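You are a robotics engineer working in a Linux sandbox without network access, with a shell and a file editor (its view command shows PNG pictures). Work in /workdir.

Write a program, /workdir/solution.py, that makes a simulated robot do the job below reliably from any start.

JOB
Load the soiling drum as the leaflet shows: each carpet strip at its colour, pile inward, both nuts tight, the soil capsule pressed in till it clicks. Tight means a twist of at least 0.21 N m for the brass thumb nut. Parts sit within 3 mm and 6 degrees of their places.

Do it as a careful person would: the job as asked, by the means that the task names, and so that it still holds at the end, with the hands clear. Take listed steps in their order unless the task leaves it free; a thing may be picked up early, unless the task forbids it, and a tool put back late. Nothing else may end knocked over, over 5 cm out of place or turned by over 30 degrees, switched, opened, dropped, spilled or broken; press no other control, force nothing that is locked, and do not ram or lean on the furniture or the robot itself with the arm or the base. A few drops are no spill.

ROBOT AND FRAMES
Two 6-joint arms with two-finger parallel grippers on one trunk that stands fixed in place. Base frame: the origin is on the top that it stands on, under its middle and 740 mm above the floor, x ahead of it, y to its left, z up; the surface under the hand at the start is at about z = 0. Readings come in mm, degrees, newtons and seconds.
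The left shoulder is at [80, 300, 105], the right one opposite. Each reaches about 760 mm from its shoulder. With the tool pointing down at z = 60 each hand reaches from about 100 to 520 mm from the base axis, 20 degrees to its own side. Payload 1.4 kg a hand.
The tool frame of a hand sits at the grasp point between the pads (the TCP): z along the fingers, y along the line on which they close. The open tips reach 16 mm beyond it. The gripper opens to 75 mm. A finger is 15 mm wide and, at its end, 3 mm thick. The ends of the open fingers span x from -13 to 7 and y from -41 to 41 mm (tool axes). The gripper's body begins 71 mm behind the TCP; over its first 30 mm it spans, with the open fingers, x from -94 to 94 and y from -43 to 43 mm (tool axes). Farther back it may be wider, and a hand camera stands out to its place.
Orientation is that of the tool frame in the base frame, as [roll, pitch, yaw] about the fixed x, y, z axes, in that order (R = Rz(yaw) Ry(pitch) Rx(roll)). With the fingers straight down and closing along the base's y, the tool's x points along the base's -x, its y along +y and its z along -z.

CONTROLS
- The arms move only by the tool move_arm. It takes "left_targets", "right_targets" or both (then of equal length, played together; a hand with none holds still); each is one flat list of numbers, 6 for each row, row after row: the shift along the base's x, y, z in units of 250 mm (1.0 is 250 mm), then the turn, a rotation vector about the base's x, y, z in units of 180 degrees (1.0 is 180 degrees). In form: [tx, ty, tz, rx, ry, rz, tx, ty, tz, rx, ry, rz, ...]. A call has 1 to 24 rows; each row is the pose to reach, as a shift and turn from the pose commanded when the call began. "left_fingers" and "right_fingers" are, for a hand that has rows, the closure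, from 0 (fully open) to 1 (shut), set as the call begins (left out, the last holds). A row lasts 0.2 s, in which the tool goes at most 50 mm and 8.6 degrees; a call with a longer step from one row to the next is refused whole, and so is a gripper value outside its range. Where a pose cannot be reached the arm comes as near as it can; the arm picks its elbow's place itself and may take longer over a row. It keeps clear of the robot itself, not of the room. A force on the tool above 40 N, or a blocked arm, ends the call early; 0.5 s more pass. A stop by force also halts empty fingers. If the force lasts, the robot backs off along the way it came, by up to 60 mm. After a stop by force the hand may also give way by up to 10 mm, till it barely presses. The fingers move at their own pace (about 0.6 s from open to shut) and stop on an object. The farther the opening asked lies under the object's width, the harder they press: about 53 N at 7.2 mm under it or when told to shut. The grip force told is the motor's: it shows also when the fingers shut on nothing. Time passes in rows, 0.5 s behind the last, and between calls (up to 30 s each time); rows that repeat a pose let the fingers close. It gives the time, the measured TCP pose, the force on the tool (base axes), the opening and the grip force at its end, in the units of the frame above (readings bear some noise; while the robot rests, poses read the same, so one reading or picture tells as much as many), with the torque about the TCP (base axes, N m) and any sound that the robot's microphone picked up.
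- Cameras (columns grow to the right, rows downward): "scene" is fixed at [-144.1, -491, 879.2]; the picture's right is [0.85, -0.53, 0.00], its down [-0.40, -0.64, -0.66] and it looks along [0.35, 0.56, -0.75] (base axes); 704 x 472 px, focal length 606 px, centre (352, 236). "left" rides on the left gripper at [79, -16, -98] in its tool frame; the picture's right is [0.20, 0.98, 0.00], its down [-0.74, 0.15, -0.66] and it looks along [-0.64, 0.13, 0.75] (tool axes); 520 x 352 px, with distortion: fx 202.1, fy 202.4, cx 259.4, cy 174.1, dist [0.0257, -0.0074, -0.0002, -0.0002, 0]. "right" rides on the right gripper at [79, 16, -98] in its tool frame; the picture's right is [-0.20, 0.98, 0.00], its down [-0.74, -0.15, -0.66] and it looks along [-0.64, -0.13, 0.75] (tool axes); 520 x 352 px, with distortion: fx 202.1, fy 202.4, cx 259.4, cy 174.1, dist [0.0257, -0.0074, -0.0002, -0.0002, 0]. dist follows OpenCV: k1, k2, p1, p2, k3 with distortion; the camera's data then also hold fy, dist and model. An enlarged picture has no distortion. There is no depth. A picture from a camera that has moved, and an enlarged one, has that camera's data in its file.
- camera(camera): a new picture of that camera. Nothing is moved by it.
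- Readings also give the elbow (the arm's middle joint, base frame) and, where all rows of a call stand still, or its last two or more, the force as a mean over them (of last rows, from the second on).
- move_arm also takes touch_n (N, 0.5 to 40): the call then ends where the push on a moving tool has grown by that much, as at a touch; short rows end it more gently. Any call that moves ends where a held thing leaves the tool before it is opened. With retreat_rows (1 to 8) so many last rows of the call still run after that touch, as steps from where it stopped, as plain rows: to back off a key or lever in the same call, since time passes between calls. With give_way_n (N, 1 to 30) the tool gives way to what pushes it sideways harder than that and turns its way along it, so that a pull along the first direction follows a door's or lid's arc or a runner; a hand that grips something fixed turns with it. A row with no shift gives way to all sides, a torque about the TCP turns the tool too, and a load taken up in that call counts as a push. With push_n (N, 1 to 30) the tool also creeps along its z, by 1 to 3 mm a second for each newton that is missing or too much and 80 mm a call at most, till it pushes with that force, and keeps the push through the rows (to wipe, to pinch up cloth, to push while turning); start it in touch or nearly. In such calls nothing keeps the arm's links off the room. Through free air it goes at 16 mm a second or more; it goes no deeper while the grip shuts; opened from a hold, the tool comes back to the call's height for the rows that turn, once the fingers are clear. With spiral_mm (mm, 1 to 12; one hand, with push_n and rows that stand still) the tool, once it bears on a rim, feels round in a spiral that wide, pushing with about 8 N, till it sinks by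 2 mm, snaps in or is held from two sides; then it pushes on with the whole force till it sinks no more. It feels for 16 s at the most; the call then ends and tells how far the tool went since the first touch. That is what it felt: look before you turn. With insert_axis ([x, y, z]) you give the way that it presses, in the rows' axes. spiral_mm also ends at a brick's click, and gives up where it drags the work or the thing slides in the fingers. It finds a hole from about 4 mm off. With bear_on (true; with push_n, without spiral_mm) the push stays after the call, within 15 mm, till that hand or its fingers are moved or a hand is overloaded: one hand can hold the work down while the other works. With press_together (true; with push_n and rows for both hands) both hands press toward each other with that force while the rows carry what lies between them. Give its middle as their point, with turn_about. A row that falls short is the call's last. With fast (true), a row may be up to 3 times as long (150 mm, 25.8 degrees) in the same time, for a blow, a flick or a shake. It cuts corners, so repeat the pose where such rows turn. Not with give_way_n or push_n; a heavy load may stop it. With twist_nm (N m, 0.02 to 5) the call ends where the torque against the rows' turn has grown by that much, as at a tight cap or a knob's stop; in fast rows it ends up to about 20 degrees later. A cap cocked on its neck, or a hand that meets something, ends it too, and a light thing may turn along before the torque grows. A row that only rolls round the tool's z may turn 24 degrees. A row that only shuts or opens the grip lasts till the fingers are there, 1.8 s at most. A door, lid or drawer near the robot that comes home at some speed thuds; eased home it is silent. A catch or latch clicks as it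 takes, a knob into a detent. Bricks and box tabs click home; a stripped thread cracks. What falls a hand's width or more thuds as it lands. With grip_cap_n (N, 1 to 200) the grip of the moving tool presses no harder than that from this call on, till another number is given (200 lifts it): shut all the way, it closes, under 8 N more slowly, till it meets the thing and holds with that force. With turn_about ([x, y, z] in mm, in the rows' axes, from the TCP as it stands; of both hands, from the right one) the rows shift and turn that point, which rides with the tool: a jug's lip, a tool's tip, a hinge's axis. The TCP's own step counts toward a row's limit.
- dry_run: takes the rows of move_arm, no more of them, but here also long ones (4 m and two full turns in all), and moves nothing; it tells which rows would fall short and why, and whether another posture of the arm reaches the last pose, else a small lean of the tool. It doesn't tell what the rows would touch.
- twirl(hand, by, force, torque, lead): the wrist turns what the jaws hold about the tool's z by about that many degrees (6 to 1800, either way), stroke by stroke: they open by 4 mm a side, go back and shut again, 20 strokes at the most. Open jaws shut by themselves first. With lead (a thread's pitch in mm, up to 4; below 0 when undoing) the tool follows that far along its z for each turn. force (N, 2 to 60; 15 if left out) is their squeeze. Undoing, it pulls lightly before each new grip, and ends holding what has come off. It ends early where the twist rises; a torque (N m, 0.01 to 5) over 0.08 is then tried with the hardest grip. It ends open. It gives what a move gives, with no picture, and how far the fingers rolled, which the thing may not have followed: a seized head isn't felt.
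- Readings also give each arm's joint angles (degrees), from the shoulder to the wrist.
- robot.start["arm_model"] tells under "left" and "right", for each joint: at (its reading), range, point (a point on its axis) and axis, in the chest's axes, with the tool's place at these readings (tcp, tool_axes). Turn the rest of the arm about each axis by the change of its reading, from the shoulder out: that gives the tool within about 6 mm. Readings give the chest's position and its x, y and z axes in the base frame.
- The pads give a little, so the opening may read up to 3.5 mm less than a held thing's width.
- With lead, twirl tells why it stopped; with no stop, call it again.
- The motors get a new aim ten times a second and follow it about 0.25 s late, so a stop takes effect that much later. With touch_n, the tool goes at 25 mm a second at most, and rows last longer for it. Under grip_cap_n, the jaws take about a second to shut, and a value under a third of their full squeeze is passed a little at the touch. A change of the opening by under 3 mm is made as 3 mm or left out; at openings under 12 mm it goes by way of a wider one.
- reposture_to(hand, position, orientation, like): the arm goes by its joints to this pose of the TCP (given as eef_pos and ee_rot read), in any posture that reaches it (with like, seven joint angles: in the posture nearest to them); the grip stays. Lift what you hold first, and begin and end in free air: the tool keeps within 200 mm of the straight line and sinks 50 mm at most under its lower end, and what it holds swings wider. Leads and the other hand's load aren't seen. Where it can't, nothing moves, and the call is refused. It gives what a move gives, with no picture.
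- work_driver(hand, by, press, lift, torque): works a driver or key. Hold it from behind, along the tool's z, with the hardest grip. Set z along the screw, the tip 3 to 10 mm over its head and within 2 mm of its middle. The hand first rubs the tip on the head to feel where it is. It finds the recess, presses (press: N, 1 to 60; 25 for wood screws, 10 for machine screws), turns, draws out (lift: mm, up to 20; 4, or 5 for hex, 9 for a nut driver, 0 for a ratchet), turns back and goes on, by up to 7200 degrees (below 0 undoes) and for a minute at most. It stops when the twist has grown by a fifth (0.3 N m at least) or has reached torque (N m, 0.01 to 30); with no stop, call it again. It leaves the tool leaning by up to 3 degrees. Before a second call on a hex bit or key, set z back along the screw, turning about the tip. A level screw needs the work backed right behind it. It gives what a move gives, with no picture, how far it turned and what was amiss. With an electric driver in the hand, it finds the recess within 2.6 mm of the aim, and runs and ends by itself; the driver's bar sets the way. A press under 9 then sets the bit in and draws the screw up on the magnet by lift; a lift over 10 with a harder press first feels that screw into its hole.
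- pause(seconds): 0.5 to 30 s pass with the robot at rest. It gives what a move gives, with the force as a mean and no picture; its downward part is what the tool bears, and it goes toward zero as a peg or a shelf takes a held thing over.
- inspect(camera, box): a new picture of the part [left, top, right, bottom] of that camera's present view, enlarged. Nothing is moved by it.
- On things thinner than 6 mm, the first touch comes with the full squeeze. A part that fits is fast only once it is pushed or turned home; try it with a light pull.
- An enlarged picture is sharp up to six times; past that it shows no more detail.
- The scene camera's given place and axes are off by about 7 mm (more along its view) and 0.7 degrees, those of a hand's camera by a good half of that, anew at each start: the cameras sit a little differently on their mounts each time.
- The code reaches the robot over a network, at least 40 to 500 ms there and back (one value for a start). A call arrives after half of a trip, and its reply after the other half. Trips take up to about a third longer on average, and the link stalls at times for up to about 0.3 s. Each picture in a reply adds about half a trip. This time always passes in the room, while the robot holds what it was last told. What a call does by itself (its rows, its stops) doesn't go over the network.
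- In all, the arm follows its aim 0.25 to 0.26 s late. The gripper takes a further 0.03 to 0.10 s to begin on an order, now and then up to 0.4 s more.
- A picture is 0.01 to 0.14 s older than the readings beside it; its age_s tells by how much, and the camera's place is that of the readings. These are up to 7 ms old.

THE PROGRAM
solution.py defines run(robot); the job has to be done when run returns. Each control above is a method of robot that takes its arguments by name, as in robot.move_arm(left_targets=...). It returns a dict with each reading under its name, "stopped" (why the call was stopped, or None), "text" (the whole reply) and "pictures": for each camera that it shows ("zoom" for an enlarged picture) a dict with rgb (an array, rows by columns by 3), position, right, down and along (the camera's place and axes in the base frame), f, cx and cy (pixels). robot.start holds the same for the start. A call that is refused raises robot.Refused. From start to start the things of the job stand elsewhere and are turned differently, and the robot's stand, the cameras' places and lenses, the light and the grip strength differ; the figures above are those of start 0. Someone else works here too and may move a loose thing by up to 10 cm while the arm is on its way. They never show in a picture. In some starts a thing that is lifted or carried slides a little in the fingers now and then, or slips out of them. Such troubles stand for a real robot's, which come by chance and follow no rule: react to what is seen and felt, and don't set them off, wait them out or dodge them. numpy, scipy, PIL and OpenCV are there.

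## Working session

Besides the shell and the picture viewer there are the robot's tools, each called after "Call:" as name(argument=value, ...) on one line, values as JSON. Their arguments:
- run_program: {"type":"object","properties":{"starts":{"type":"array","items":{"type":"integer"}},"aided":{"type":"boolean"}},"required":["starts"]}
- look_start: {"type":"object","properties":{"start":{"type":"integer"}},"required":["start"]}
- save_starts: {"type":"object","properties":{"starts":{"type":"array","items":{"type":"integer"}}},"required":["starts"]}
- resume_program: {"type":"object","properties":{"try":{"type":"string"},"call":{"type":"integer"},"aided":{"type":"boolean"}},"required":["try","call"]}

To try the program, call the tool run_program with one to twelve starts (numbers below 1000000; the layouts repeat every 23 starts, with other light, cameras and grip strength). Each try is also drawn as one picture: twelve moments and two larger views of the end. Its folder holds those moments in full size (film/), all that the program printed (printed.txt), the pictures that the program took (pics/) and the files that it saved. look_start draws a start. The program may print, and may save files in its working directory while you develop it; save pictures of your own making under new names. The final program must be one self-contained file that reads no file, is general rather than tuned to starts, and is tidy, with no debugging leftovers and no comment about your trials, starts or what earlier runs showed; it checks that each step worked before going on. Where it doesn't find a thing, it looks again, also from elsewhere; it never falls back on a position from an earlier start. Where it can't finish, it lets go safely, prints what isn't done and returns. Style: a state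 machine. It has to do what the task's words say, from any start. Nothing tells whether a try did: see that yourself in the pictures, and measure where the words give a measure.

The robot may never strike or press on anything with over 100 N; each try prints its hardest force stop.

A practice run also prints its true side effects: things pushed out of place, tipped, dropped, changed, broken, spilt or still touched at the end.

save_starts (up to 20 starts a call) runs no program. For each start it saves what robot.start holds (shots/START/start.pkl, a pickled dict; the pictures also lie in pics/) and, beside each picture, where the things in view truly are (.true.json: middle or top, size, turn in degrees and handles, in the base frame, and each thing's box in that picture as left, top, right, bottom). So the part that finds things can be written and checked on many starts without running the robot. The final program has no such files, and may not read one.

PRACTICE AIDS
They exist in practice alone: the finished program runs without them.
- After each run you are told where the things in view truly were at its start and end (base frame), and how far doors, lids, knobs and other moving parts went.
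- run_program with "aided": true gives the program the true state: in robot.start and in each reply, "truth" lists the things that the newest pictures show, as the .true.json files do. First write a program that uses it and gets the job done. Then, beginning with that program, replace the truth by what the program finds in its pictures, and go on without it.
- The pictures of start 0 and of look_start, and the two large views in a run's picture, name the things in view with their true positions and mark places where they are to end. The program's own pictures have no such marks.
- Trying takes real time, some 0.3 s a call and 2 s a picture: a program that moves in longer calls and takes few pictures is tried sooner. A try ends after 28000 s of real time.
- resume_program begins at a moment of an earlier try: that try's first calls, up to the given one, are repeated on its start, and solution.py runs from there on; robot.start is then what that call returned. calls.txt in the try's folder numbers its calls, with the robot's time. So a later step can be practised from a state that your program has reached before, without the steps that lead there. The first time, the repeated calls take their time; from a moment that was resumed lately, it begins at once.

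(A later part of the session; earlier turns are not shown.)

Call:
run_program(starts=[101,104,105,106,107,108,109,110,111,112,113,114])

```text
start 101: the program ran to its end; ended at 1399 s after 936 calls; force stops 0; side effects: none; picture: runs/027_start101/film.png
truly, at the start (base frame, mm): cream carpet strip middle [312.0, 285.0, 48.0], turned -90.0 degrees; red carpet strip middle [312.0, 375.0, 48.0], turned -90.0 degrees; cream carpet strip middle [358.0, 285.0, 48.0], turned -90.0 degrees; red carpet strip middle [358.0, 375.0, 48.0], turned -90.0 degrees; cream carpet strip middle [404.0, 285.0, 48.0], turned -90.0 degrees; red carpet strip middle [404.0, 375.0, 48.0], turned -90.0 degrees; studded tumbler middle [84.0, -112.0, 19.0], turned -71.0 degrees; orange seal ring middle [386.0, 530.0, 8.0], turned -91.0 degrees; clear drum lid middle [369.0, -138.0, 17.0], turned -93.0 degrees; brass thumb nut middle [140.0, 25.0, 10.0], turned -106.0 degrees; brass thumb nut middle [121.0, -41.0, 10.0], turned -110.0 degrees; notebook middle [575.0, -370.0, 7.0], turned -86.0 degrees; soiling drum middle [295.0, 110.0, 61.0], turned -90.0 degrees; leaflet middle [588.0, 110.0, 133.0], turned -90.0 degrees
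truly, at the end (base frame, mm): cream carpet strip middle [270.0, 65.0, 49.0], turned 150.0 degrees; red carpet strip middle [244.0, 109.0, 49.0], turned 90.0 degrees; cream carpet strip middle [270.0, 155.0, 49.0], turned 30.0 degrees; red carpet strip middle [321.0, 65.0, 49.0], turned -150.0 degrees; cream carpet strip middle [347.0, 110.0, 49.0], turned -90.0 degrees; red carpet strip middle [321.0, 154.0, 49.0], turned -30.0 degrees; studded tumbler middle [296.0, 108.0, 25.0], turned 29.0 degrees; orange seal ring middle [295.0, 110.0, 86.0], turned 179.0 degrees; clear drum lid middle [296.0, 109.0, 111.0], turned -90.0 degrees; brass thumb nut middle [296.0, 23.0, 112.0], turned -65.0 degrees; brass thumb nut middle [295.0, 197.0, 112.0], turned -119.0 degrees; soil capsule middle [240.0, 440.0, 34.0], turned -90.0 degrees; soiling drum middle [295.0, 110.0, 61.0], turned -90.0 degrees; notebook middle [575.0, -370.0, 7.0], turned -86.0 degrees; leaflet middle [588.0, 110.0, 133.0], turned -90.0 degrees
seal ring, pick: it is no longer where it was
seal ring, pick: it is no longer where it was
thumb nut 2, secure: it does not get tight
thumb nut 2, secure: it does not get tight
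thumb nut 2, secure: it does not get tight
thumb nut 2, secure: it does not get tight
thumb nut 2, secure: it does not get tight
thumb nut 2, secure: it does not get tight
thumb nut 2, secure: it does not get tight
Not done: thumb nut 2, soil capsule
real 2643 s cpu 30 s calls 936 robot 1399 s

start 104: the program ran to its end; ended at 1139 s after 618 calls; force stops 0; side effects: none; picture: runs/027_start104/film.png
truly, at the start (base frame, mm): cream carpet strip middle [312.0, 285.0, 48.0], turned -90.0 degrees; red carpet strip middle [312.0, 375.0, 48.0], turned -90.0 degrees; cream carpet strip middle [358.0, 285.0, 48.0], turned -90.0 degrees; red carpet strip middle [358.0, 375.0, 48.0], turned -90.0 degrees; cream carpet strip middle [404.0, 285.0, 48.0], turned -90.0 degrees; red carpet strip middle [404.0, 375.0, 48.0], turned -90.0 degrees; orange seal ring middle [420.0, 546.0, 8.0], turned -67.0 degrees; clear drum lid middle [371.0, -156.0, 17.0], turned -89.0 degrees; brass thumb nut middle [179.0, -65.0, 10.0], turned -74.0 degrees; brass thumb nut middle [87.0, -115.0, 10.0], turned -57.0 degrees; soil capsule middle [240.0, 440.0, 34.0], turned -90.0 degrees; notebook middle [575.0, -370.0, 7.0], turned -86.0 degrees; soiling drum middle [295.0, 110.0, 61.0], turned -90.0 degrees; leaflet middle [588.0, 110.0, 133.0], turned -90.0 degrees
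truly, at the end (base frame, mm): cream carpet strip middle [269.0, 66.0, 49.0], turned 150.0 degrees; red carpet strip middle [244.0, 111.0, 49.0], turned 90.0 degrees; cream carpet strip middle [269.0, 154.0, 49.0], turned 30.0 degrees; red carpet strip middle [321.0, 66.0, 49.0], turned -150.0 degrees; cream carpet strip middle [346.0, 110.0, 49.0], turned -90.0 degrees; red carpet strip middle [321.0, 154.0, 49.0], turned -30.0 degrees; studded tumbler middle [295.0, 110.0, 25.0], turned -90.0 degrees; orange seal ring middle [294.0, 111.0, 86.0], turned -135.0 degrees; clear drum lid middle [295.0, 109.0, 111.0], turned -90.0 degrees; brass thumb nut middle [295.0, 23.0, 112.0], turned -39.0 degrees; brass thumb nut middle [295.0, 197.0, 112.0], turned -71.0 degrees; soil capsule middle [295.0, 109.0, 118.0], turned -166.0 degrees; soiling drum middle [295.0, 110.0, 61.0], turned -90.0 degrees; notebook middle [575.0, -370.0, 7.0], turned -86.0 degrees
real 1910 s cpu 30 s calls 618 robot 1138 s

start 105: the program ran to its end; ended at 1570 s after 907 calls; force stops 1, the hardest at 40 N; side effects: none; picture: runs/027_start105/film.png
truly, at the start (base frame, mm): cream carpet strip middle [312.0, 285.0, 48.0], turned -90.0 degrees; red carpet strip middle [312.0, 375.0, 48.0], turned -90.0 degrees; cream carpet strip middle [358.0, 285.0, 48.0], turned -90.0 degrees; red carpet strip middle [358.0, 375.0, 48.0], turned -90.0 degrees; cream carpet strip middle [404.0, 285.0, 48.0], turned -90.0 degrees; red carpet strip middle [404.0, 375.0, 48.0], turned -90.0 degrees; studded tumbler middle [128.0, -149.0, 19.0], turned -94.0 degrees; orange seal ring middle [293.0, 562.0, 8.0], turned -88.0 degrees; clear drum lid middle [365.0, -140.0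, 17.0], turned -90.0 degrees; brass thumb nut middle [146.0, 29.0, 10.0], turned -86.0 degrees; brass thumb nut middle [208.0, -58.0, 10.0], turned -92.0 degrees; leaflet middle [552.0, 200.0, 133.0], turned -83.0 degrees; notebook middle [575.0, -370.0, 7.0], turned -86.0 degrees; soiling drum middle [295.0, 110.0, 61.0], turned -90.0 degrees
truly, at the end (base frame, mm): cream carpet strip middle [269.0, 66.0, 49.0], turned 150.0 degrees; red carpet strip middle [244.0, 109.0, 49.0], turned 90.0 degrees; cream carpet strip middle [269.0, 154.0, 49.0], turned 30.0 degrees; red carpet strip middle [321.0, 65.0, 49.0], turned -150.0 degrees; cream carpet strip middle [347.0, 111.0, 49.0], turned -90.0 degrees; red carpet strip middle [321.0, 154.0, 49.0], turned -30.0 degrees; studded tumbler middle [293.0, 110.0, 25.0], turned -93.0 degrees; orange seal ring middle [295.0, 110.0, 86.0], turned -171.0 degrees; clear drum lid middle [295.0, 109.0, 111.0], turned -90.0 degrees; brass thumb nut middle [295.0, 23.0, 112.0], turned -70.0 degrees; brass thumb nut middle [295.0, 197.0, 112.0], turned -118.0 degrees; soil capsule middle [295.0, 109.0, 118.0], turned -167.0 degrees; soiling drum middle [295.0, 110.0, 61.0], turned -90.0 degrees; leaflet middle [552.0, 200.0, 133.0], turned -83.0 degrees; notebook middle [575.0, -370.0, 7.0], turned -86.0 degrees
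lid, pick: it is no longer where it was
thumb nut 2, secure: it does not get tight
thumb nut 2, secure: it does not get tight
soil capsule, secure: a line is out of the left arm's reach
soil capsule, secure: a line is out of the left arm's reach
soil capsule, secure: a line is out of the left arm's reach
soil capsule, secure: a line is out of the left arm's reach
soil capsule, secure: a line is out of the left arm's reach
soil capsule, secure: a line is out of the left arm's reach
soil capsule, secure: a line is out of the left arm's reach
Not done: soil capsule
soil capsule, stop: the left arm was stopped on its way
real 2769 s cpu 33 s calls 907 robot 1570 s

start 106: the program ran to its end; ended at 1184 s after 691 calls; force stops 0; side effects: none; picture: runs/027_start106/film.png
truly, at the start (base frame, mm): cream carpet strip middle [312.0, 285.0, 48.0], turned -90.0 degrees; red carpet strip middle [312.0, 375.0, 48.0], turned -90.0 degrees; cream carpet strip middle [358.0, 285.0, 48.0], turned -90.0 degrees; red carpet strip middle [358.0, 375.0, 48.0], turned -90.0 degrees; cream carpet strip middle [404.0, 285.0, 48.0], turned -90.0 degrees; red carpet strip middle [404.0, 375.0, 48.0], turned -90.0 degrees; studded tumbler middle [163.0, -220.0, 19.0], turned -116.0 degrees; orange seal ring middle [362.0, 510.0, 8.0], turned -94.0 degrees; clear drum lid middle [376.0, -156.0, 17.0], turned -90.0 degrees; brass thumb nut middle [89.0, 2.0, 10.0], turned -67.0 degrees; brass thumb nut middle [228.0, -72.0, 10.0], turned -125.0 degrees; soil capsule middle [240.0, 440.0, 34.0], turned -90.0 degrees; leaflet middle [592.0, 180.0, 133.0], turned -90.0 degrees; notebook middle [575.0, -370.0, 7.0], turned -86.0 degrees; soiling drum middle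 [295.0, 110.0, 61.0], turned -90.0 degrees
truly, at the end (base frame, mm): cream carpet strip middle [269.0, 66.0, 49.0], turned 150.0 degrees; red carpet strip middle [244.0, 110.0, 49.0], turned 90.0 degrees; cream carpet strip middle [269.0, 155.0, 49.0], turned 30.0 degrees; red carpet strip middle [321.0, 66.0, 49.0], turned -150.0 degrees; cream carpet strip middle [346.0, 110.0, 49.0], turned -90.0 degrees; red carpet strip middle [320.0, 155.0, 49.0], turned -30.0 degrees; studded tumbler middle [294.0, 110.0, 25.0], turned -92.0 degrees; orange seal ring middle [294.0, 110.0, 86.0], turned 132.0 degrees; clear drum lid middle [295.0, 109.0, 111.0], turned -90.0 degrees; brass thumb nut middle [295.0, 197.0, 112.0], turned -69.0 degrees; brass thumb nut middle [295.0, 23.0, 112.0], turned -161.0 degrees; soil capsule middle [295.0, 109.0, 118.0], turned -166.0 degrees; soiling drum middle [295.0, 110.0, 61.0], turned -90.0 degrees; notebook middle [575.0, -370.0, 7.0], turned -86.0 degrees; leaflet middle [592.0, 180.0, 133.0], turned -90.0 degrees
thumb nut 2, pick: it is no longer where it was
thumb nut 2, place: it does not go onto its stud
thumb nut 2, place: it does not go onto its stud
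real 2101 s cpu 32 s calls 691 robot 1184 s

start 107: the program ran to its end; ended at 352 s after 256 calls; force stops 0; side effects: none; picture: runs/027_start107/film.png
truly, at the start (base frame, mm): cream carpet strip middle [312.0, 285.0, 48.0], turned -90.0 degrees; red carpet strip middle [312.0, 375.0, 48.0], turned -90.0 degrees; cream carpet strip middle [358.0, 285.0, 48.0], turned -90.0 degrees; red carpet strip middle [358.0, 375.0, 48.0], turned -90.0 degrees; cream carpet strip middle [404.0, 285.0, 48.0], turned -90.0 degrees; red carpet strip middle [404.0, 375.0, 48.0], turned -90.0 degrees; studded tumbler middle [138.0, -210.0, 19.0], turned -88.0 degrees; orange seal ring middle [393.0, 552.0, 8.0], turned -96.0 degrees; clear drum lid middle [375.0, -149.0, 17.0], turned -92.0 degrees; brass thumb nut middle [129.0, -18.0, 10.0], turned -54.0 degrees; brass thumb nut middle [232.0, -174.0, 10.0], turned -112.0 degrees; soil capsule middle [240.0, 440.0, 34.0], turned -90.0 degrees; notebook middle [575.0, -370.0, 7.0], turned -86.0 degrees; soiling drum middle [295.0, 110.0, 61.0], turned -90.0 degrees; leaflet middle [591.0, 135.0, 133.0], turned -90.0 degrees
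truly, at the end (base frame, mm): cream carpet strip middle [269.0, 65.0, 49.0], turned 150.0 degrees; red carpet strip middle [244.0, 111.0, 49.0], turned 90.0 degrees; cream carpet strip middle [269.0, 155.0, 49.0], turned 30.0 degrees; red carpet strip middle [320.0, 65.0, 49.0], turned -150.0 degrees; cream carpet strip middle [346.0, 110.0, 49.0], turned -90.0 degrees; red carpet strip middle [321.0, 154.0, 49.0], turned -30.0 degrees; studded tumbler middle [138.0, -210.0, 19.0], turned -88.0 degrees; orange seal ring middle [393.0, 552.0, 8.0], turned -96.0 degrees; clear drum lid middle [375.0, -149.0, 17.0], turned -92.0 degrees; brass thumb nut middle [129.0, -18.0, 10.0], turned -54.0 degrees; brass thumb nut middle [232.0, -174.0, 10.0], turned -112.0 degrees; soil capsule middle [240.0, 440.0, 34.0], turned -90.0 degrees; soiling drum middle [295.0, 110.0, 61.0], turned -90.0 degrees; notebook middle [575.0, -370.0, 7.0], turned -86.0 degrees; leaflet middle [591.0, 135.0, 133.0], turned -90.0 degrees
tumbler, pick: the fingers met something
tumbler, pick: it cannot be gripped where it lies
tumbler, pick: it cannot be gripped where it lies
tumbler, pick: it cannot be gripped where it lies
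tumbler, pick: it cannot be gripped where it lies
tumbler, pick: it cannot be gripped where it lies
tumbler, pick: it cannot be gripped where it lies
Not done: tumbler, seal ring, lid, thumb nut 1, thumb nut 2, soil capsule
real 503 s cpu 13 s calls 256 robot 352 s

start 108: the program ran to its end; ended at 1518 s after 879 calls; force stops 0; side effects: none; picture: runs/027_start108/film.png
truly, at the start (base frame, mm): cream carpet strip middle [312.0, 285.0, 48.0], turned -90.0 degrees; red carpet strip middle [312.0, 375.0, 48.0], turned -90.0 degrees; cream carpet strip middle [358.0, 285.0, 48.0], turned -90.0 degrees; red carpet strip middle [358.0, 375.0, 48.0], turned -90.0 degrees; cream carpet strip middle [404.0, 285.0, 48.0], turned -90.0 degrees; red carpet strip middle [404.0, 375.0, 48.0], turned -90.0 degrees; studded tumbler middle [126.0, -91.0, 19.0], turned -128.0 degrees; orange seal ring middle [484.0, 533.0, 8.0], turned -109.0 degrees; clear drum lid middle [371.0, -138.0, 17.0], turned -88.0 degrees; brass thumb nut middle [213.0, -24.0, 10.0], turned -116.0 degrees; brass thumb nut middle [224.0, -130.0, 10.0], turned -95.0 degrees; soil capsule middle [240.0, 440.0, 34.0], turned -90.0 degrees; notebook middle [575.0, -370.0, 7.0], turned -86.0 degrees; soiling drum middle [295.0, 110.0, 61.0], turned -90.0 degrees; leaflet middle [588.0, 117.0, 133.0], turned -89.0 degrees
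truly, at the end (base frame, mm): cream carpet strip middle [270.0, 65.0, 49.0], turned 150.0 degrees; red carpet strip middle [244.0, 110.0, 49.0], turned 90.0 degrees; cream carpet strip middle [269.0, 154.0, 49.0], turned 30.0 degrees; red carpet strip middle [322.0, 65.0, 49.0], turned -150.0 degrees; cream carpet strip middle [347.0, 109.0, 49.0], turned -90.0 degrees; red carpet strip middle [321.0, 154.0, 49.0], turned -30.0 degrees; studded tumbler middle [294.0, 110.0, 25.0], turned -91.0 degrees; orange seal ring middle [295.0, 109.0, 86.0], turned -169.0 degrees; clear drum lid middle [295.0, 109.0, 111.0], turned -90.0 degrees; brass thumb nut middle [295.0, 197.0, 112.0], turned -156.0 degrees; brass thumb nut middle [296.0, 23.0, 112.0], turned -64.0 degrees; soil capsule middle [240.0, 440.0, 34.0], turned -90.0 degrees; soiling drum middle [295.0, 110.0, 61.0], turned -90.0 degrees; notebook middle [575.0, -370.0, 7.0], turned -86.0 degrees; leaflet middle [588.0, 117.0, 133.0], turned -89.0 degrees
thumb nut 2, place: it does not go onto its stud
thumb nut 2, secure: it does not get tight
thumb nut 2, secure: it does not get tight
thumb nut 2, secure: it does not get tight
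thumb nut 2, secure: it does not get tight
thumb nut 2, secure: it does not get tight
thumb nut 2, secure: it does not get tight
Not done: thumb nut 2, soil capsule
real 2634 s cpu 32 s calls 879 robot 1518 s

start 109: the program ran to its end; ended at 1384 s after 781 calls; force stops 0; side effects: none; picture: runs/027_start109/film.png
truly, at the start (base frame, mm): cream carpet strip middle [312.0, 285.0, 48.0], turned -90.0 degrees; red carpet strip middle [312.0, 375.0, 48.0], turned -90.0 degrees; cream carpet strip middle [358.0, 285.0, 48.0], turned -90.0 degrees; red carpet strip middle [358.0, 375.0, 48.0], turned -90.0 degrees; cream carpet strip middle [404.0, 285.0, 48.0], turned -90.0 degrees; red carpet strip middle [404.0, 375.0, 48.0], turned -90.0 degrees; studded tumbler middle [186.0, -214.0, 19.0], turned -90.0 degrees; orange seal ring middle [473.0, 529.0, 8.0], turned -73.0 degrees; clear drum lid middle [365.0, -140.0, 17.0], turned -90.0 degrees; brass thumb nut middle [185.0, -68.0, 10.0], turned -109.0 degrees; brass thumb nut middle [87.0, -45.0, 10.0], turned -72.0 degrees; soil capsule middle [240.0, 440.0, 34.0], turned -90.0 degrees; notebook middle [575.0, -370.0, 7.0], turned -86.0 degrees; soiling drum middle [295.0, 110.0, 61.0], turned -90.0 degrees; leaflet middle [582.0, 146.0, 133.0], turned -90.0 degrees
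truly, at the end (base frame, mm): cream carpet strip middle [269.0, 66.0, 49.0], turned 150.0 degrees; red carpet strip middle [244.0, 110.0, 49.0], turned 90.0 degrees; cream carpet strip middle [269.0, 155.0, 49.0], turned 30.0 degrees; red carpet strip middle [321.0, 66.0, 49.0], turned -150.0 degrees; cream carpet strip middle [346.0, 111.0, 49.0], turned -90.0 degrees; red carpet strip middle [321.0, 155.0, 49.0], turned -30.0 degrees; studded tumbler middle [294.0, 110.0, 25.0], turned 27.0 degrees; orange seal ring middle [295.0, 111.0, 86.0], turned -137.0 degrees; clear drum lid middle [296.0, 110.0, 111.0], turned -90.0 degrees; brass thumb nut middle [185.0, -68.0, 10.0], turned -109.0 degrees; brass thumb nut middle [295.0, 197.0, 112.0], turned -175.0 degrees; soil capsule middle [240.0, 440.0, 34.0], turned -90.0 degrees; soiling drum middle [295.0, 110.0, 61.0], turned -90.0 degrees; notebook middle [575.0, -370.0, 7.0], turned -86.0 degrees; leaflet middle [582.0, 146.0, 133.0], turned -90.0 degrees
thumb nut 1, secure: it does not get tight
thumb nut 1, secure: it does not get tight
thumb nut 1, secure: it does not get tight
thumb nut 1, secure: it does not get tight
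thumb nut 1, secure: it does not get tight
thumb nut 1, secure: it does not get tight
thumb nut 1, secure: it does not get tight
Not done: thumb nut 1, thumb nut 2, soil capsule
real 2417 s cpu 28 s calls 781 robot 1384 s

start 110: the program ran to its end; ended at 1407 s after 774 calls; force stops 1, the hardest at 40 N; side effects: none; picture: runs/027_start110/film.png
truly, at the start (base frame, mm): cream carpet strip middle [312.0, 285.0, 48.0], turned -90.0 degrees; red carpet strip middle [312.0, 375.0, 48.0], turned -90.0 degrees; cream carpet strip middle [358.0, 285.0, 48.0], turned -90.0 degrees; red carpet strip middle [358.0, 375.0, 48.0], turned -90.0 degrees; cream carpet strip middle [404.0, 285.0, 48.0], turned -90.0 degrees; red carpet strip middle [404.0, 375.0, 48.0], turned -90.0 degrees; studded tumbler middle [112.0, -163.0, 19.0], turned -83.0 degrees; orange seal ring middle [380.0, 523.0, 8.0], turned -96.0 degrees; clear drum lid middle [374.0, -133.0, 17.0], turned -89.0 degrees; brass thumb nut middle [93.0, 34.0, 10.0], turned -75.0 degrees; brass thumb nut middle [203.0, -28.0, 10.0], turned -123.0 degrees; soil capsule middle [240.0, 440.0, 34.0], turned -90.0 degrees; notebook middle [575.0, -370.0, 7.0], turned -86.0 degrees; soiling drum middle [295.0, 110.0, 61.0], turned -90.0 degrees; leaflet middle [588.0, 110.0, 133.0], turned -90.0 degrees
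truly, at the end (base frame, mm): cream carpet strip middle [269.0, 66.0, 49.0], turned 150.0 degrees; red carpet strip middle [244.0, 111.0, 49.0], turned 90.0 degrees; cream carpet strip middle [269.0, 154.0, 49.0], turned 30.0 degrees; red carpet strip middle [320.0, 65.0, 49.0], turned -150.0 degrees; cream carpet strip middle [347.0, 110.0, 49.0], turned -90.0 degrees; red carpet strip middle [321.0, 154.0, 49.0], turned -30.0 degrees; studded tumbler middle [296.0, 113.0, 25.0], turned 29.0 degrees; orange seal ring middle [295.0, 109.0, 86.0], turned -160.0 degrees; clear drum lid middle [296.0, 109.0, 111.0], turned -90.0 degrees; brass thumb nut middle [295.0, 197.0, 112.0], turned -163.0 degrees; brass thumb nut middle [295.0, 23.0, 112.0], turned -100.0 degrees; soil capsule middle [296.0, 109.0, 118.0], turned -169.0 degrees; soiling drum middle [295.0, 110.0, 61.0], turned -90.0 degrees; notebook middle [575.0, -370.0, 7.0], turned -86.0 degrees; leaflet middle [588.0, 110.0, 133.0], turned -90.0 degrees
tumbler, pick: the fingers met something
tumbler, pick: the fingers met something
tumbler, pick: the fingers met something
tumbler, pick: the fingers met something
tumbler, pick: the fingers met something
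seal ring, pick: it is no longer where it was
thumb nut 2, place: it does not go onto its stud
soil capsule, secure: a line is out of the left arm's reach
real 2277 s cpu 37 s calls 774 robot 1407 s

start 111: the program ran to its end; ended at 438 s after 326 calls; force stops 0; side effects: none; picture: runs/027_start111/film.png
truly, at the start (base frame, mm): cream carpet strip middle [312.0, 285.0, 48.0], turned -90.0 degrees; red carpet strip middle [312.0, 375.0, 48.0], turned -90.0 degrees; cream carpet strip middle [358.0, 285.0, 48.0], turned -90.0 degrees; red carpet strip middle [358.0, 375.0, 48.0], turned -90.0 degrees; cream carpet strip middle [404.0, 285.0, 48.0], turned -90.0 degrees; red carpet strip middle [404.0, 375.0, 48.0], turned -90.0 degrees; studded tumbler middle [149.0, -141.0, 19.0], turned -74.0 degrees; orange seal ring middle [470.0, 517.0, 8.0], turned -85.0 degrees; clear drum lid middle [370.0, -158.0, 17.0], turned -93.0 degrees; brass thumb nut middle [226.0, -93.0, 10.0], turned -76.0 degrees; brass thumb nut middle [183.0, -34.0, 10.0], turned -110.0 degrees; soil capsule middle [240.0, 440.0, 34.0], turned -90.0 degrees; notebook middle [575.0, -370.0, 7.0], turned -86.0 degrees; soiling drum middle [295.0, 110.0, 61.0], turned -90.0 degrees; leaflet middle [588.0, 83.0, 133.0], turned -90.0 degrees
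truly, at the end (base frame, mm): cream carpet strip middle [269.0, 66.0, 49.0], turned 150.0 degrees; red carpet strip middle [244.0, 110.0, 49.0], turned 90.0 degrees; cream carpet strip middle [269.0, 154.0, 49.0], turned 30.0 degrees; red carpet strip middle [320.0, 66.0, 49.0], turned -150.0 degrees; cream carpet strip middle [346.0, 110.0, 49.0], turned -90.0 degrees; red carpet strip middle [320.0, 154.0, 49.0], turned -30.0 degrees; studded tumbler middle [295.0, 110.0, 25.0], turned 28.0 degrees; orange seal ring middle [292.0, 111.0, 88.0], turned -136.0 degrees; clear drum lid middle [370.0, -158.0, 17.0], turned -93.0 degrees; brass thumb nut middle [226.0, -93.0, 10.0], turned -76.0 degrees; brass thumb nut middle [183.0, -34.0, 10.0], turned -110.0 degrees; soil capsule middle [240.0, 440.0, 34.0], turned -90.0 degrees; soiling drum middle [295.0, 110.0, 61.0], turned -90.0 degrees; notebook middle [575.0, -370.0, 7.0], turned -86.0 degrees
seal ring, pick: it is no longer where it was
seal ring, check: the drum is not seen clearly
seal ring, check: the drum is not seen clearly
seal ring, check: the drum is not seen clearly
seal ring, check: the drum is not seen clearly
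seal ring, check: it is not in its place
seal ring, find: it is not found
Not done: seal ring, lid, thumb nut 1, thumb nut 2, soil capsule
real 648 s cpu 21 s calls 326 robot 438 s

start 112: the program ran to its end; ended at 547 s after 320 calls; force stops 0; side effects: none; picture: runs/027_start112/film.png
truly, at the start (base frame, mm): cream carpet strip middle [312.0, 285.0, 48.0], turned -90.0 degrees; red carpet strip middle [312.0, 375.0, 48.0], turned -90.0 degrees; cream carpet strip middle [358.0, 285.0, 48.0], turned -90.0 degrees; red carpet strip middle [358.0, 375.0, 48.0], turned -90.0 degrees; cream carpet strip middle [404.0, 285.0, 48.0], turned -90.0 degrees; red carpet strip middle [404.0, 375.0, 48.0], turned -90.0 degrees; studded tumbler middle [125.0, -185.0, 19.0], turned -99.0 degrees; orange seal ring middle [315.0, 567.0, 8.0], turned -92.0 degrees; clear drum lid middle [365.0, -140.0, 17.0], turned -90.0 degrees; brass thumb nut middle [200.0, -58.0, 10.0], turned -106.0 degrees; brass thumb nut middle [147.0, -90.0, 10.0], turned -51.0 degrees; leaflet middle [563.0, 201.0, 133.0], turned -90.0 degrees; notebook middle [575.0, -370.0, 7.0], turned -86.0 degrees; soiling drum middle [295.0, 110.0, 61.0], turned -90.0 degrees
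truly, at the end (base frame, mm): cream carpet strip middle [269.0, 66.0, 49.0], turned 150.0 degrees; red carpet strip middle [244.0, 109.0, 49.0], turned 90.0 degrees; cream carpet strip middle [270.0, 155.0, 49.0], turned 30.0 degrees; red carpet strip middle [321.0, 66.0, 49.0], turned -150.0 degrees; cream carpet strip middle [346.0, 110.0, 49.0], turned -90.0 degrees; red carpet strip middle [321.0, 154.0, 49.0], turned -30.0 degrees; studded tumbler middle [125.0, -185.0, 19.0], turned -99.0 degrees; orange seal ring middle [315.0, 567.0, 8.0], turned -92.0 degrees; clear drum lid middle [365.0, -140.0, 17.0], turned -90.0 degrees; brass thumb nut middle [200.0, -58.0, 10.0], turned -106.0 degrees; brass thumb nut middle [147.0, -90.0, 10.0], turned -51.0 degrees; soil capsule middle [240.0, 440.0, 34.0], turned -90.0 degrees; soiling drum middle [295.0, 110.0, 61.0], turned -90.0 degrees; leaflet middle [563.0, 201.0, 133.0], turned -90.0 degrees; notebook middle [575.0, -370.0, 7.0], turned -86.0 degrees
tumbler, pick: the fingers met something
tumbler, pick: the fingers met something
tumbler, pick: the fingers met something
tumbler, pick: it cannot be gripped where it lies
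tumbler, pick: the fingers met something
tumbler, pick: the fingers met something
tumbler, pick: the fingers met something
Not done: tumbler, seal ring, lid, thumb nut 1, thumb nut 2, soil capsule
real 704 s cpu 18 s calls 320 robot 547 s

start 113: the program ran to its end; ended at 489 s after 293 calls; force stops 0; side effects: none; picture: runs/027_start113/film.png
truly, at the start (base frame, mm): cream carpet strip middle [312.0, 285.0, 48.0], turned -90.0 degrees; red carpet strip middle [312.0, 375.0, 48.0], turned -90.0 degrees; cream carpet strip middle [358.0, 285.0, 48.0], turned -90.0 degrees; red carpet strip middle [358.0, 375.0, 48.0], turned -90.0 degrees; cream carpet strip middle [404.0, 285.0, 48.0], turned -90.0 degrees; red carpet strip middle [404.0, 375.0, 48.0], turned -90.0 degrees; studded tumbler middle [137.0, -224.0, 19.0], turned -91.0 degrees; orange seal ring middle [389.0, 564.0, 8.0], turned -94.0 degrees; clear drum lid middle [365.0, -140.0, 17.0], turned -90.0 degrees; brass thumb nut middle [156.0, -25.0, 10.0], turned -57.0 degrees; brass thumb nut middle [108.0, -109.0, 10.0], turned -98.0 degrees; soil capsule middle [240.0, 440.0, 34.0], turned -90.0 degrees; notebook middle [575.0, -370.0, 7.0], turned -86.0 degrees; soiling drum middle [295.0, 110.0, 61.0], turned -90.0 degrees; leaflet middle [584.0, 117.0, 133.0], turned -88.0 degrees
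truly, at the end (base frame, mm): cream carpet strip middle [269.0, 66.0, 49.0], turned 150.0 degrees; red carpet strip middle [244.0, 111.0, 49.0], turned 90.0 degrees; cream carpet strip middle [269.0, 154.0, 49.0], turned 30.0 degrees; red carpet strip middle [320.0, 66.0, 49.0], turned -150.0 degrees; cream carpet strip middle [346.0, 110.0, 49.0], turned -90.0 degrees; red carpet strip middle [321.0, 154.0, 49.0], turned -30.0 degrees; studded tumbler middle [137.0, -224.0, 19.0], turned -91.0 degrees; orange seal ring middle [389.0, 564.0, 8.0], turned -94.0 degrees; clear drum lid middle [365.0, -140.0, 17.0], turned -90.0 degrees; brass thumb nut middle [156.0, -25.0, 10.0], turned -57.0 degrees; brass thumb nut middle [108.0, -109.0, 10.0], turned -98.0 degrees; soil capsule middle [240.0, 440.0, 34.0], turned -90.0 degrees; soiling drum middle [295.0, 110.0, 61.0], turned -90.0 degrees; notebook middle [575.0, -370.0, 7.0], turned -86.0 degrees; leaflet middle [584.0, 117.0, 133.0], turned -88.0 degrees
tumbler, pick: a line is out of the right arm's reach
tumbler, pick: the fingers met something
tumbler, pick: the fingers met something
tumbler, pick: it cannot be gripped where it lies
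tumbler, pick: a line is out of the right arm's reach
tumbler, pick: the fingers met something
tumbler, pick: the fingers met something
Not done: tumbler, seal ring, lid, thumb nut 1, thumb nut 2, soil capsule
real 673 s cpu 18 s calls 293 robot 489 s

start 114: the program ran to its end; ended at 1451 s after 833 calls; force stops 0; side effects: none; picture: runs/027_start114/film.png
truly, at the start (base frame, mm): cream carpet strip middle [312.0, 285.0, 48.0], turned -90.0 degrees; red carpet strip middle [312.0, 375.0, 48.0], turned -90.0 degrees; cream carpet strip middle [358.0, 285.0, 48.0], turned -90.0 degrees; red carpet strip middle [358.0, 375.0, 48.0], turned -90.0 degrees; cream carpet strip middle [404.0, 285.0, 48.0], turned -90.0 degrees; red carpet strip middle [404.0, 375.0, 48.0], turned -90.0 degrees; studded tumbler middle [208.0, -227.0, 19.0], turned -63.0 degrees; orange seal ring middle [440.0, 520.0, 8.0], turned -81.0 degrees; clear drum lid middle [365.0, -140.0, 17.0], turned -90.0 degrees; brass thumb nut middle [126.0, 26.0, 10.0], turned -94.0 degrees; brass thumb nut middle [139.0, -116.0, 10.0], turned -106.0 degrees; soil capsule middle [240.0, 440.0, 34.0], turned -90.0 degrees; notebook middle [575.0, -370.0, 7.0], turned -86.0 degrees; soiling drum middle [295.0, 110.0, 61.0], turned -90.0 degrees; leaflet middle [579.0, 113.0, 133.0], turned -90.0 degrees
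truly, at the end (base frame, mm): cream carpet strip middle [269.0, 66.0, 49.0], turned 150.0 degrees; red carpet strip middle [244.0, 110.0, 49.0], turned 90.0 degrees; cream carpet strip middle [269.0, 154.0, 49.0], turned 30.0 degrees; red carpet strip middle [320.0, 65.0, 49.0], turned -150.0 degrees; cream carpet strip middle [346.0, 110.0, 49.0], turned -90.0 degrees; red carpet strip middle [321.0, 154.0, 49.0], turned -30.0 degrees; studded tumbler middle [295.0, 111.0, 25.0], turned -93.0 degrees; orange seal ring middle [296.0, 110.0, 86.0], turned -116.0 degrees; clear drum lid middle [296.0, 109.0, 111.0], turned -90.0 degrees; brass thumb nut middle [295.0, 197.0, 112.0], turned -121.0 degrees; brass thumb nut middle [295.0, 23.0, 112.0], turned -70.0 degrees; soil capsule middle [240.0, 440.0, 34.0], turned -90.0 degrees; soiling drum middle [295.0, 110.0, 61.0], turned -90.0 degrees; notebook middle [575.0, -370.0, 7.0], turned -86.0 degrees; leaflet middle [579.0, 113.0, 133.0], turned -90.0 degrees
thumb nut 2, pick: it is no longer where it was
thumb nut 2, secure: it does not get tight
thumb nut 2, secure: it does not get tight
thumb nut 2, secure: it does not get tight
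thumb nut 2, secure: it does not get tight
thumb nut 2, secure: it does not get tight
thumb nut 2, secure: it does not get tight
Not done: thumb nut 2, soil capsule
real 2665 s cpu 30 s calls 833 robot 1451 s
```

```bash
cd /workdir; for s in 101 108 109 114 105 104; do echo "== $s"; grep 'tighten\|not get\|stroke' runs/027_start$s/dbg.txt | awk '/stroke/{printf "s%d ", $4; next} /tighten/{printf "T%s:%.0f%s ", $6, $7, (/stopped/?"*":""); next} {printf "| "}' | cut -c1-520; echo; done; grep -A3 'tighten' runs/027_start109/dbg.txt | cut -c1-200 | sed -n 1,22p
```

```text
== 101
s219 s219 s220 s219 s219 s219 s219 s219 s219 s219 s7 T1:24* T1:2* s219 s220 s220 s220 s220 s220 s220 s219 s219 s165 T2:24* T2:9* T2:9* T2:9* T2:8* T2:9* T2:8* T2:9* | s12 T2:8* T2:9* T2:9* T2:8* T2:8* T2:8* T2:8* T2:8* | s13 T2:8* T2:8* T2:9* T2:9* T2:9* T2:9* T2:9* T2:9* | s17 T2:11* T2:11* T2:11* T2:11* T2:10* T2:10* T2:10* T2:10* | s16 T2:10* T2:10* T2:10* T2:10* T2:10* T2:10* T2:10* T2:11* | s17 T2:10* T2:10* T2:9* T2:9* T2:9* T2:10* T2:9* T2:10* | s20 T2:11* T2:11* T2:11* T2:11* T2:11* T2:11* T2:11* T2:11* | 

== 108
s219 s219 s219 s219 s219 s219 s219 s219 s219 s201 T1:35* T1:3* s219 s219 s219 s219 s219 s219 s220 s219 s219 s165 T2:24* T2:10* T2:10* T2:10* T2:9* T2:9* T2:9* T2:9* | s16 T2:9* T2:9* T2:9* T2:9* T2:10* T2:10* T2:11* T2:11* | s24 T2:11* T2:11* T2:11* T2:10* T2:10* T2:11* T2:11* T2:11* | s18 T2:14* T2:14* T2:14* T2:14* T2:14* T2:13* T2:13* T2:13* | s17 T2:13* T2:14* T2:13* T2:12* T2:12* T2:11* T2:12* T2:12* | s19 T2:12* T2:12* T2:11* T2:11* T2:11* T2:11* T2:11* T2:11* | 

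== 109
s219 s219 s219 s219 s219 s219 s219 s219 s219 s218 s7 T1:18* T1:10* T1:10* T1:10* T1:11* T1:11* T1:12* T1:12* | s20 T1:13* T1:13* T1:13* T1:13* T1:13* T1:13* T1:13* T1:13* | s23 T1:13* T1:13* T1:13* T1:13* T1:13* T1:12* T1:12* T1:13* | s9 T1:13* T1:13* T1:13* T1:13* T1:13* T1:13* T1:12* T1:12* | s7 T1:13* T1:12* T1:12* T1:11* T1:12* T1:11* T1:12* T1:12* | s17 T1:12* T1:12* T1:12* T1:12* T1:12* T1:13* T1:12* T1:12* | s21 T1:12* T1:12* T1:13* T1:13* T1:13* T1:13* T1:12* T1:12* | 

== 114
s219 s219 s219 s219 s219 s219 s219 s219 s219 s174 T1:9* T1:4* s219 s219 s219 s219 s220 s220 s219 s219 s219 s116 T2:30* T2:10* T2:10* T2:11* T2:11* T2:12* T2:13* T2:13* | s19 T2:13* T2:13* T2:13* T2:13* T2:13* T2:13* T2:12* T2:13* | s20 T2:14* T2:14* T2:14* T2:14* T2:14* T2:14* T2:14* T2:14* | s18 T2:14* T2:15* T2:14* T2:15* T2:15* T2:15* T2:15* T2:15* | s30 T2:15* T2:15* T2:15* T2:15* T2:15* T2:15* T2:15* T2:15* | s22 T2:18* T2:18* T2:17* T2:18* T2:18* T2:17* T2:18* T2:18* | 

== 105
s219 s219 s219 s219 s219 s219 s219 s219 s219 s219 s92 T1:19* T1:2* s220 s219 s220 s220 s219 s219 s219 s220 s219 s173 T2:25* T2:13* T2:13* T2:14* T2:14* T2:15* T2:16* T2:15* | s22 T2:18* T2:18* T2:18* T2:18* T2:18* T2:19* T2:19* T2:19* | s25 T2:19* T2:20* T2:20* T2:20* T2:21* T2:2* T1:2* 

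== 104
s219 s219 s219 s219 s219 s219 s219 s219 s219 s213 T1:18* T1:1* s219 s219 s219 s220 s219 s219 s219 s219 s219 s141 T2:30* T2:1* T1:1* 

  [411 731s] tighten thumb nut 1 18.300286292853286 [-0.11, -0.14, 0.02] stopped in row 9 (left hand): the torque grew by t
  [414 735s] hold [-0.63  0.54  0.4  -0.17 -0.04 -0.21] 0.17530032301745305
   [416] stopped: stopped in row 6 (left hand): the torque grew by the amount asked; the commanded pose is now the measured one
   [416] stopped in row 6 (left hand): the torque grew by the amount asked; the commanded pose is now the measured one
  [416 740s] tighten thumb nut 1 10.10041108120086 [-0.07, -0.16, -0.04] stopped in row 6 (left hand): the torque grew by t
  [419 744s] hold [-0.06  0.88 -0.2   0.11 -0.16  0.17] 0.19345473106119415
   [421] stopped: stopped in row 6 (left hand): the torque grew by the amount asked; the commanded pose is now the measured one
   [421] stopped in row 6 (left hand): the torque grew by the amount asked; the commanded pose is now the measured one
  [421 748s] tighten thumb nut 1 9.798426617834167 [0.02, 0.35, -0.13] stopped in row 6 (left hand): the torque grew by t
  [425 754s] hold [-0.8  -0.01 -0.11 -0.18 -0.1   0.04] 0.2069874939543014
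   [427] stopped: stopped in row 6 (left hand): the torque grew by the amount asked; the commanded pose is now the measured one
   [427] stopped in row 6 (left hand): the torque grew by the amount asked; the commanded pose is now the measured one
  [427 758s] tighten thumb nut 1 10.200367277340973 [0.08, 0.01, -0.02] stopped in row 6 (left hand): the torque grew by t
  [429 762s] hold [ 0.37 -0.39 -0.11 -0.49 -0.23  0.38] 0.5413984753229514
   [431] stopped: stopped in row 6 (left hand): the torque grew by the amount asked; the commanded pose is now the measured one
   [431] stopped in row 6 (left hand): the torque grew by the amount asked; the commanded pose is now the measured one
  [431 766s] tighten thumb nut 1 10.999335119887519 [-0.15, -0.07, -0.09] stopped in row 6 (left hand): the torque grew by t
  [434 770s] hold [-0.37  0.75 -0.71 -0.07 -0.05  0.68] 0.08893516329712943
   [436] stopped: stopped in row 6 (left hand): the torque grew by the amount asked; the commanded pose is now the measured one
   [436] stopped in row 6 (left hand): the torque grew by the amount asked; the commanded pose is now the measured one
  [436 775s] tighten thumb nut 1 10.899126851512051 [0.0, -0.02, -0.07] stopped in row 6 (left hand): the torque grew by t
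  [440 780s] hold [-0.6   0.05 -0.21 -0.26  0.01  0.22] 0.26358087608468883
```

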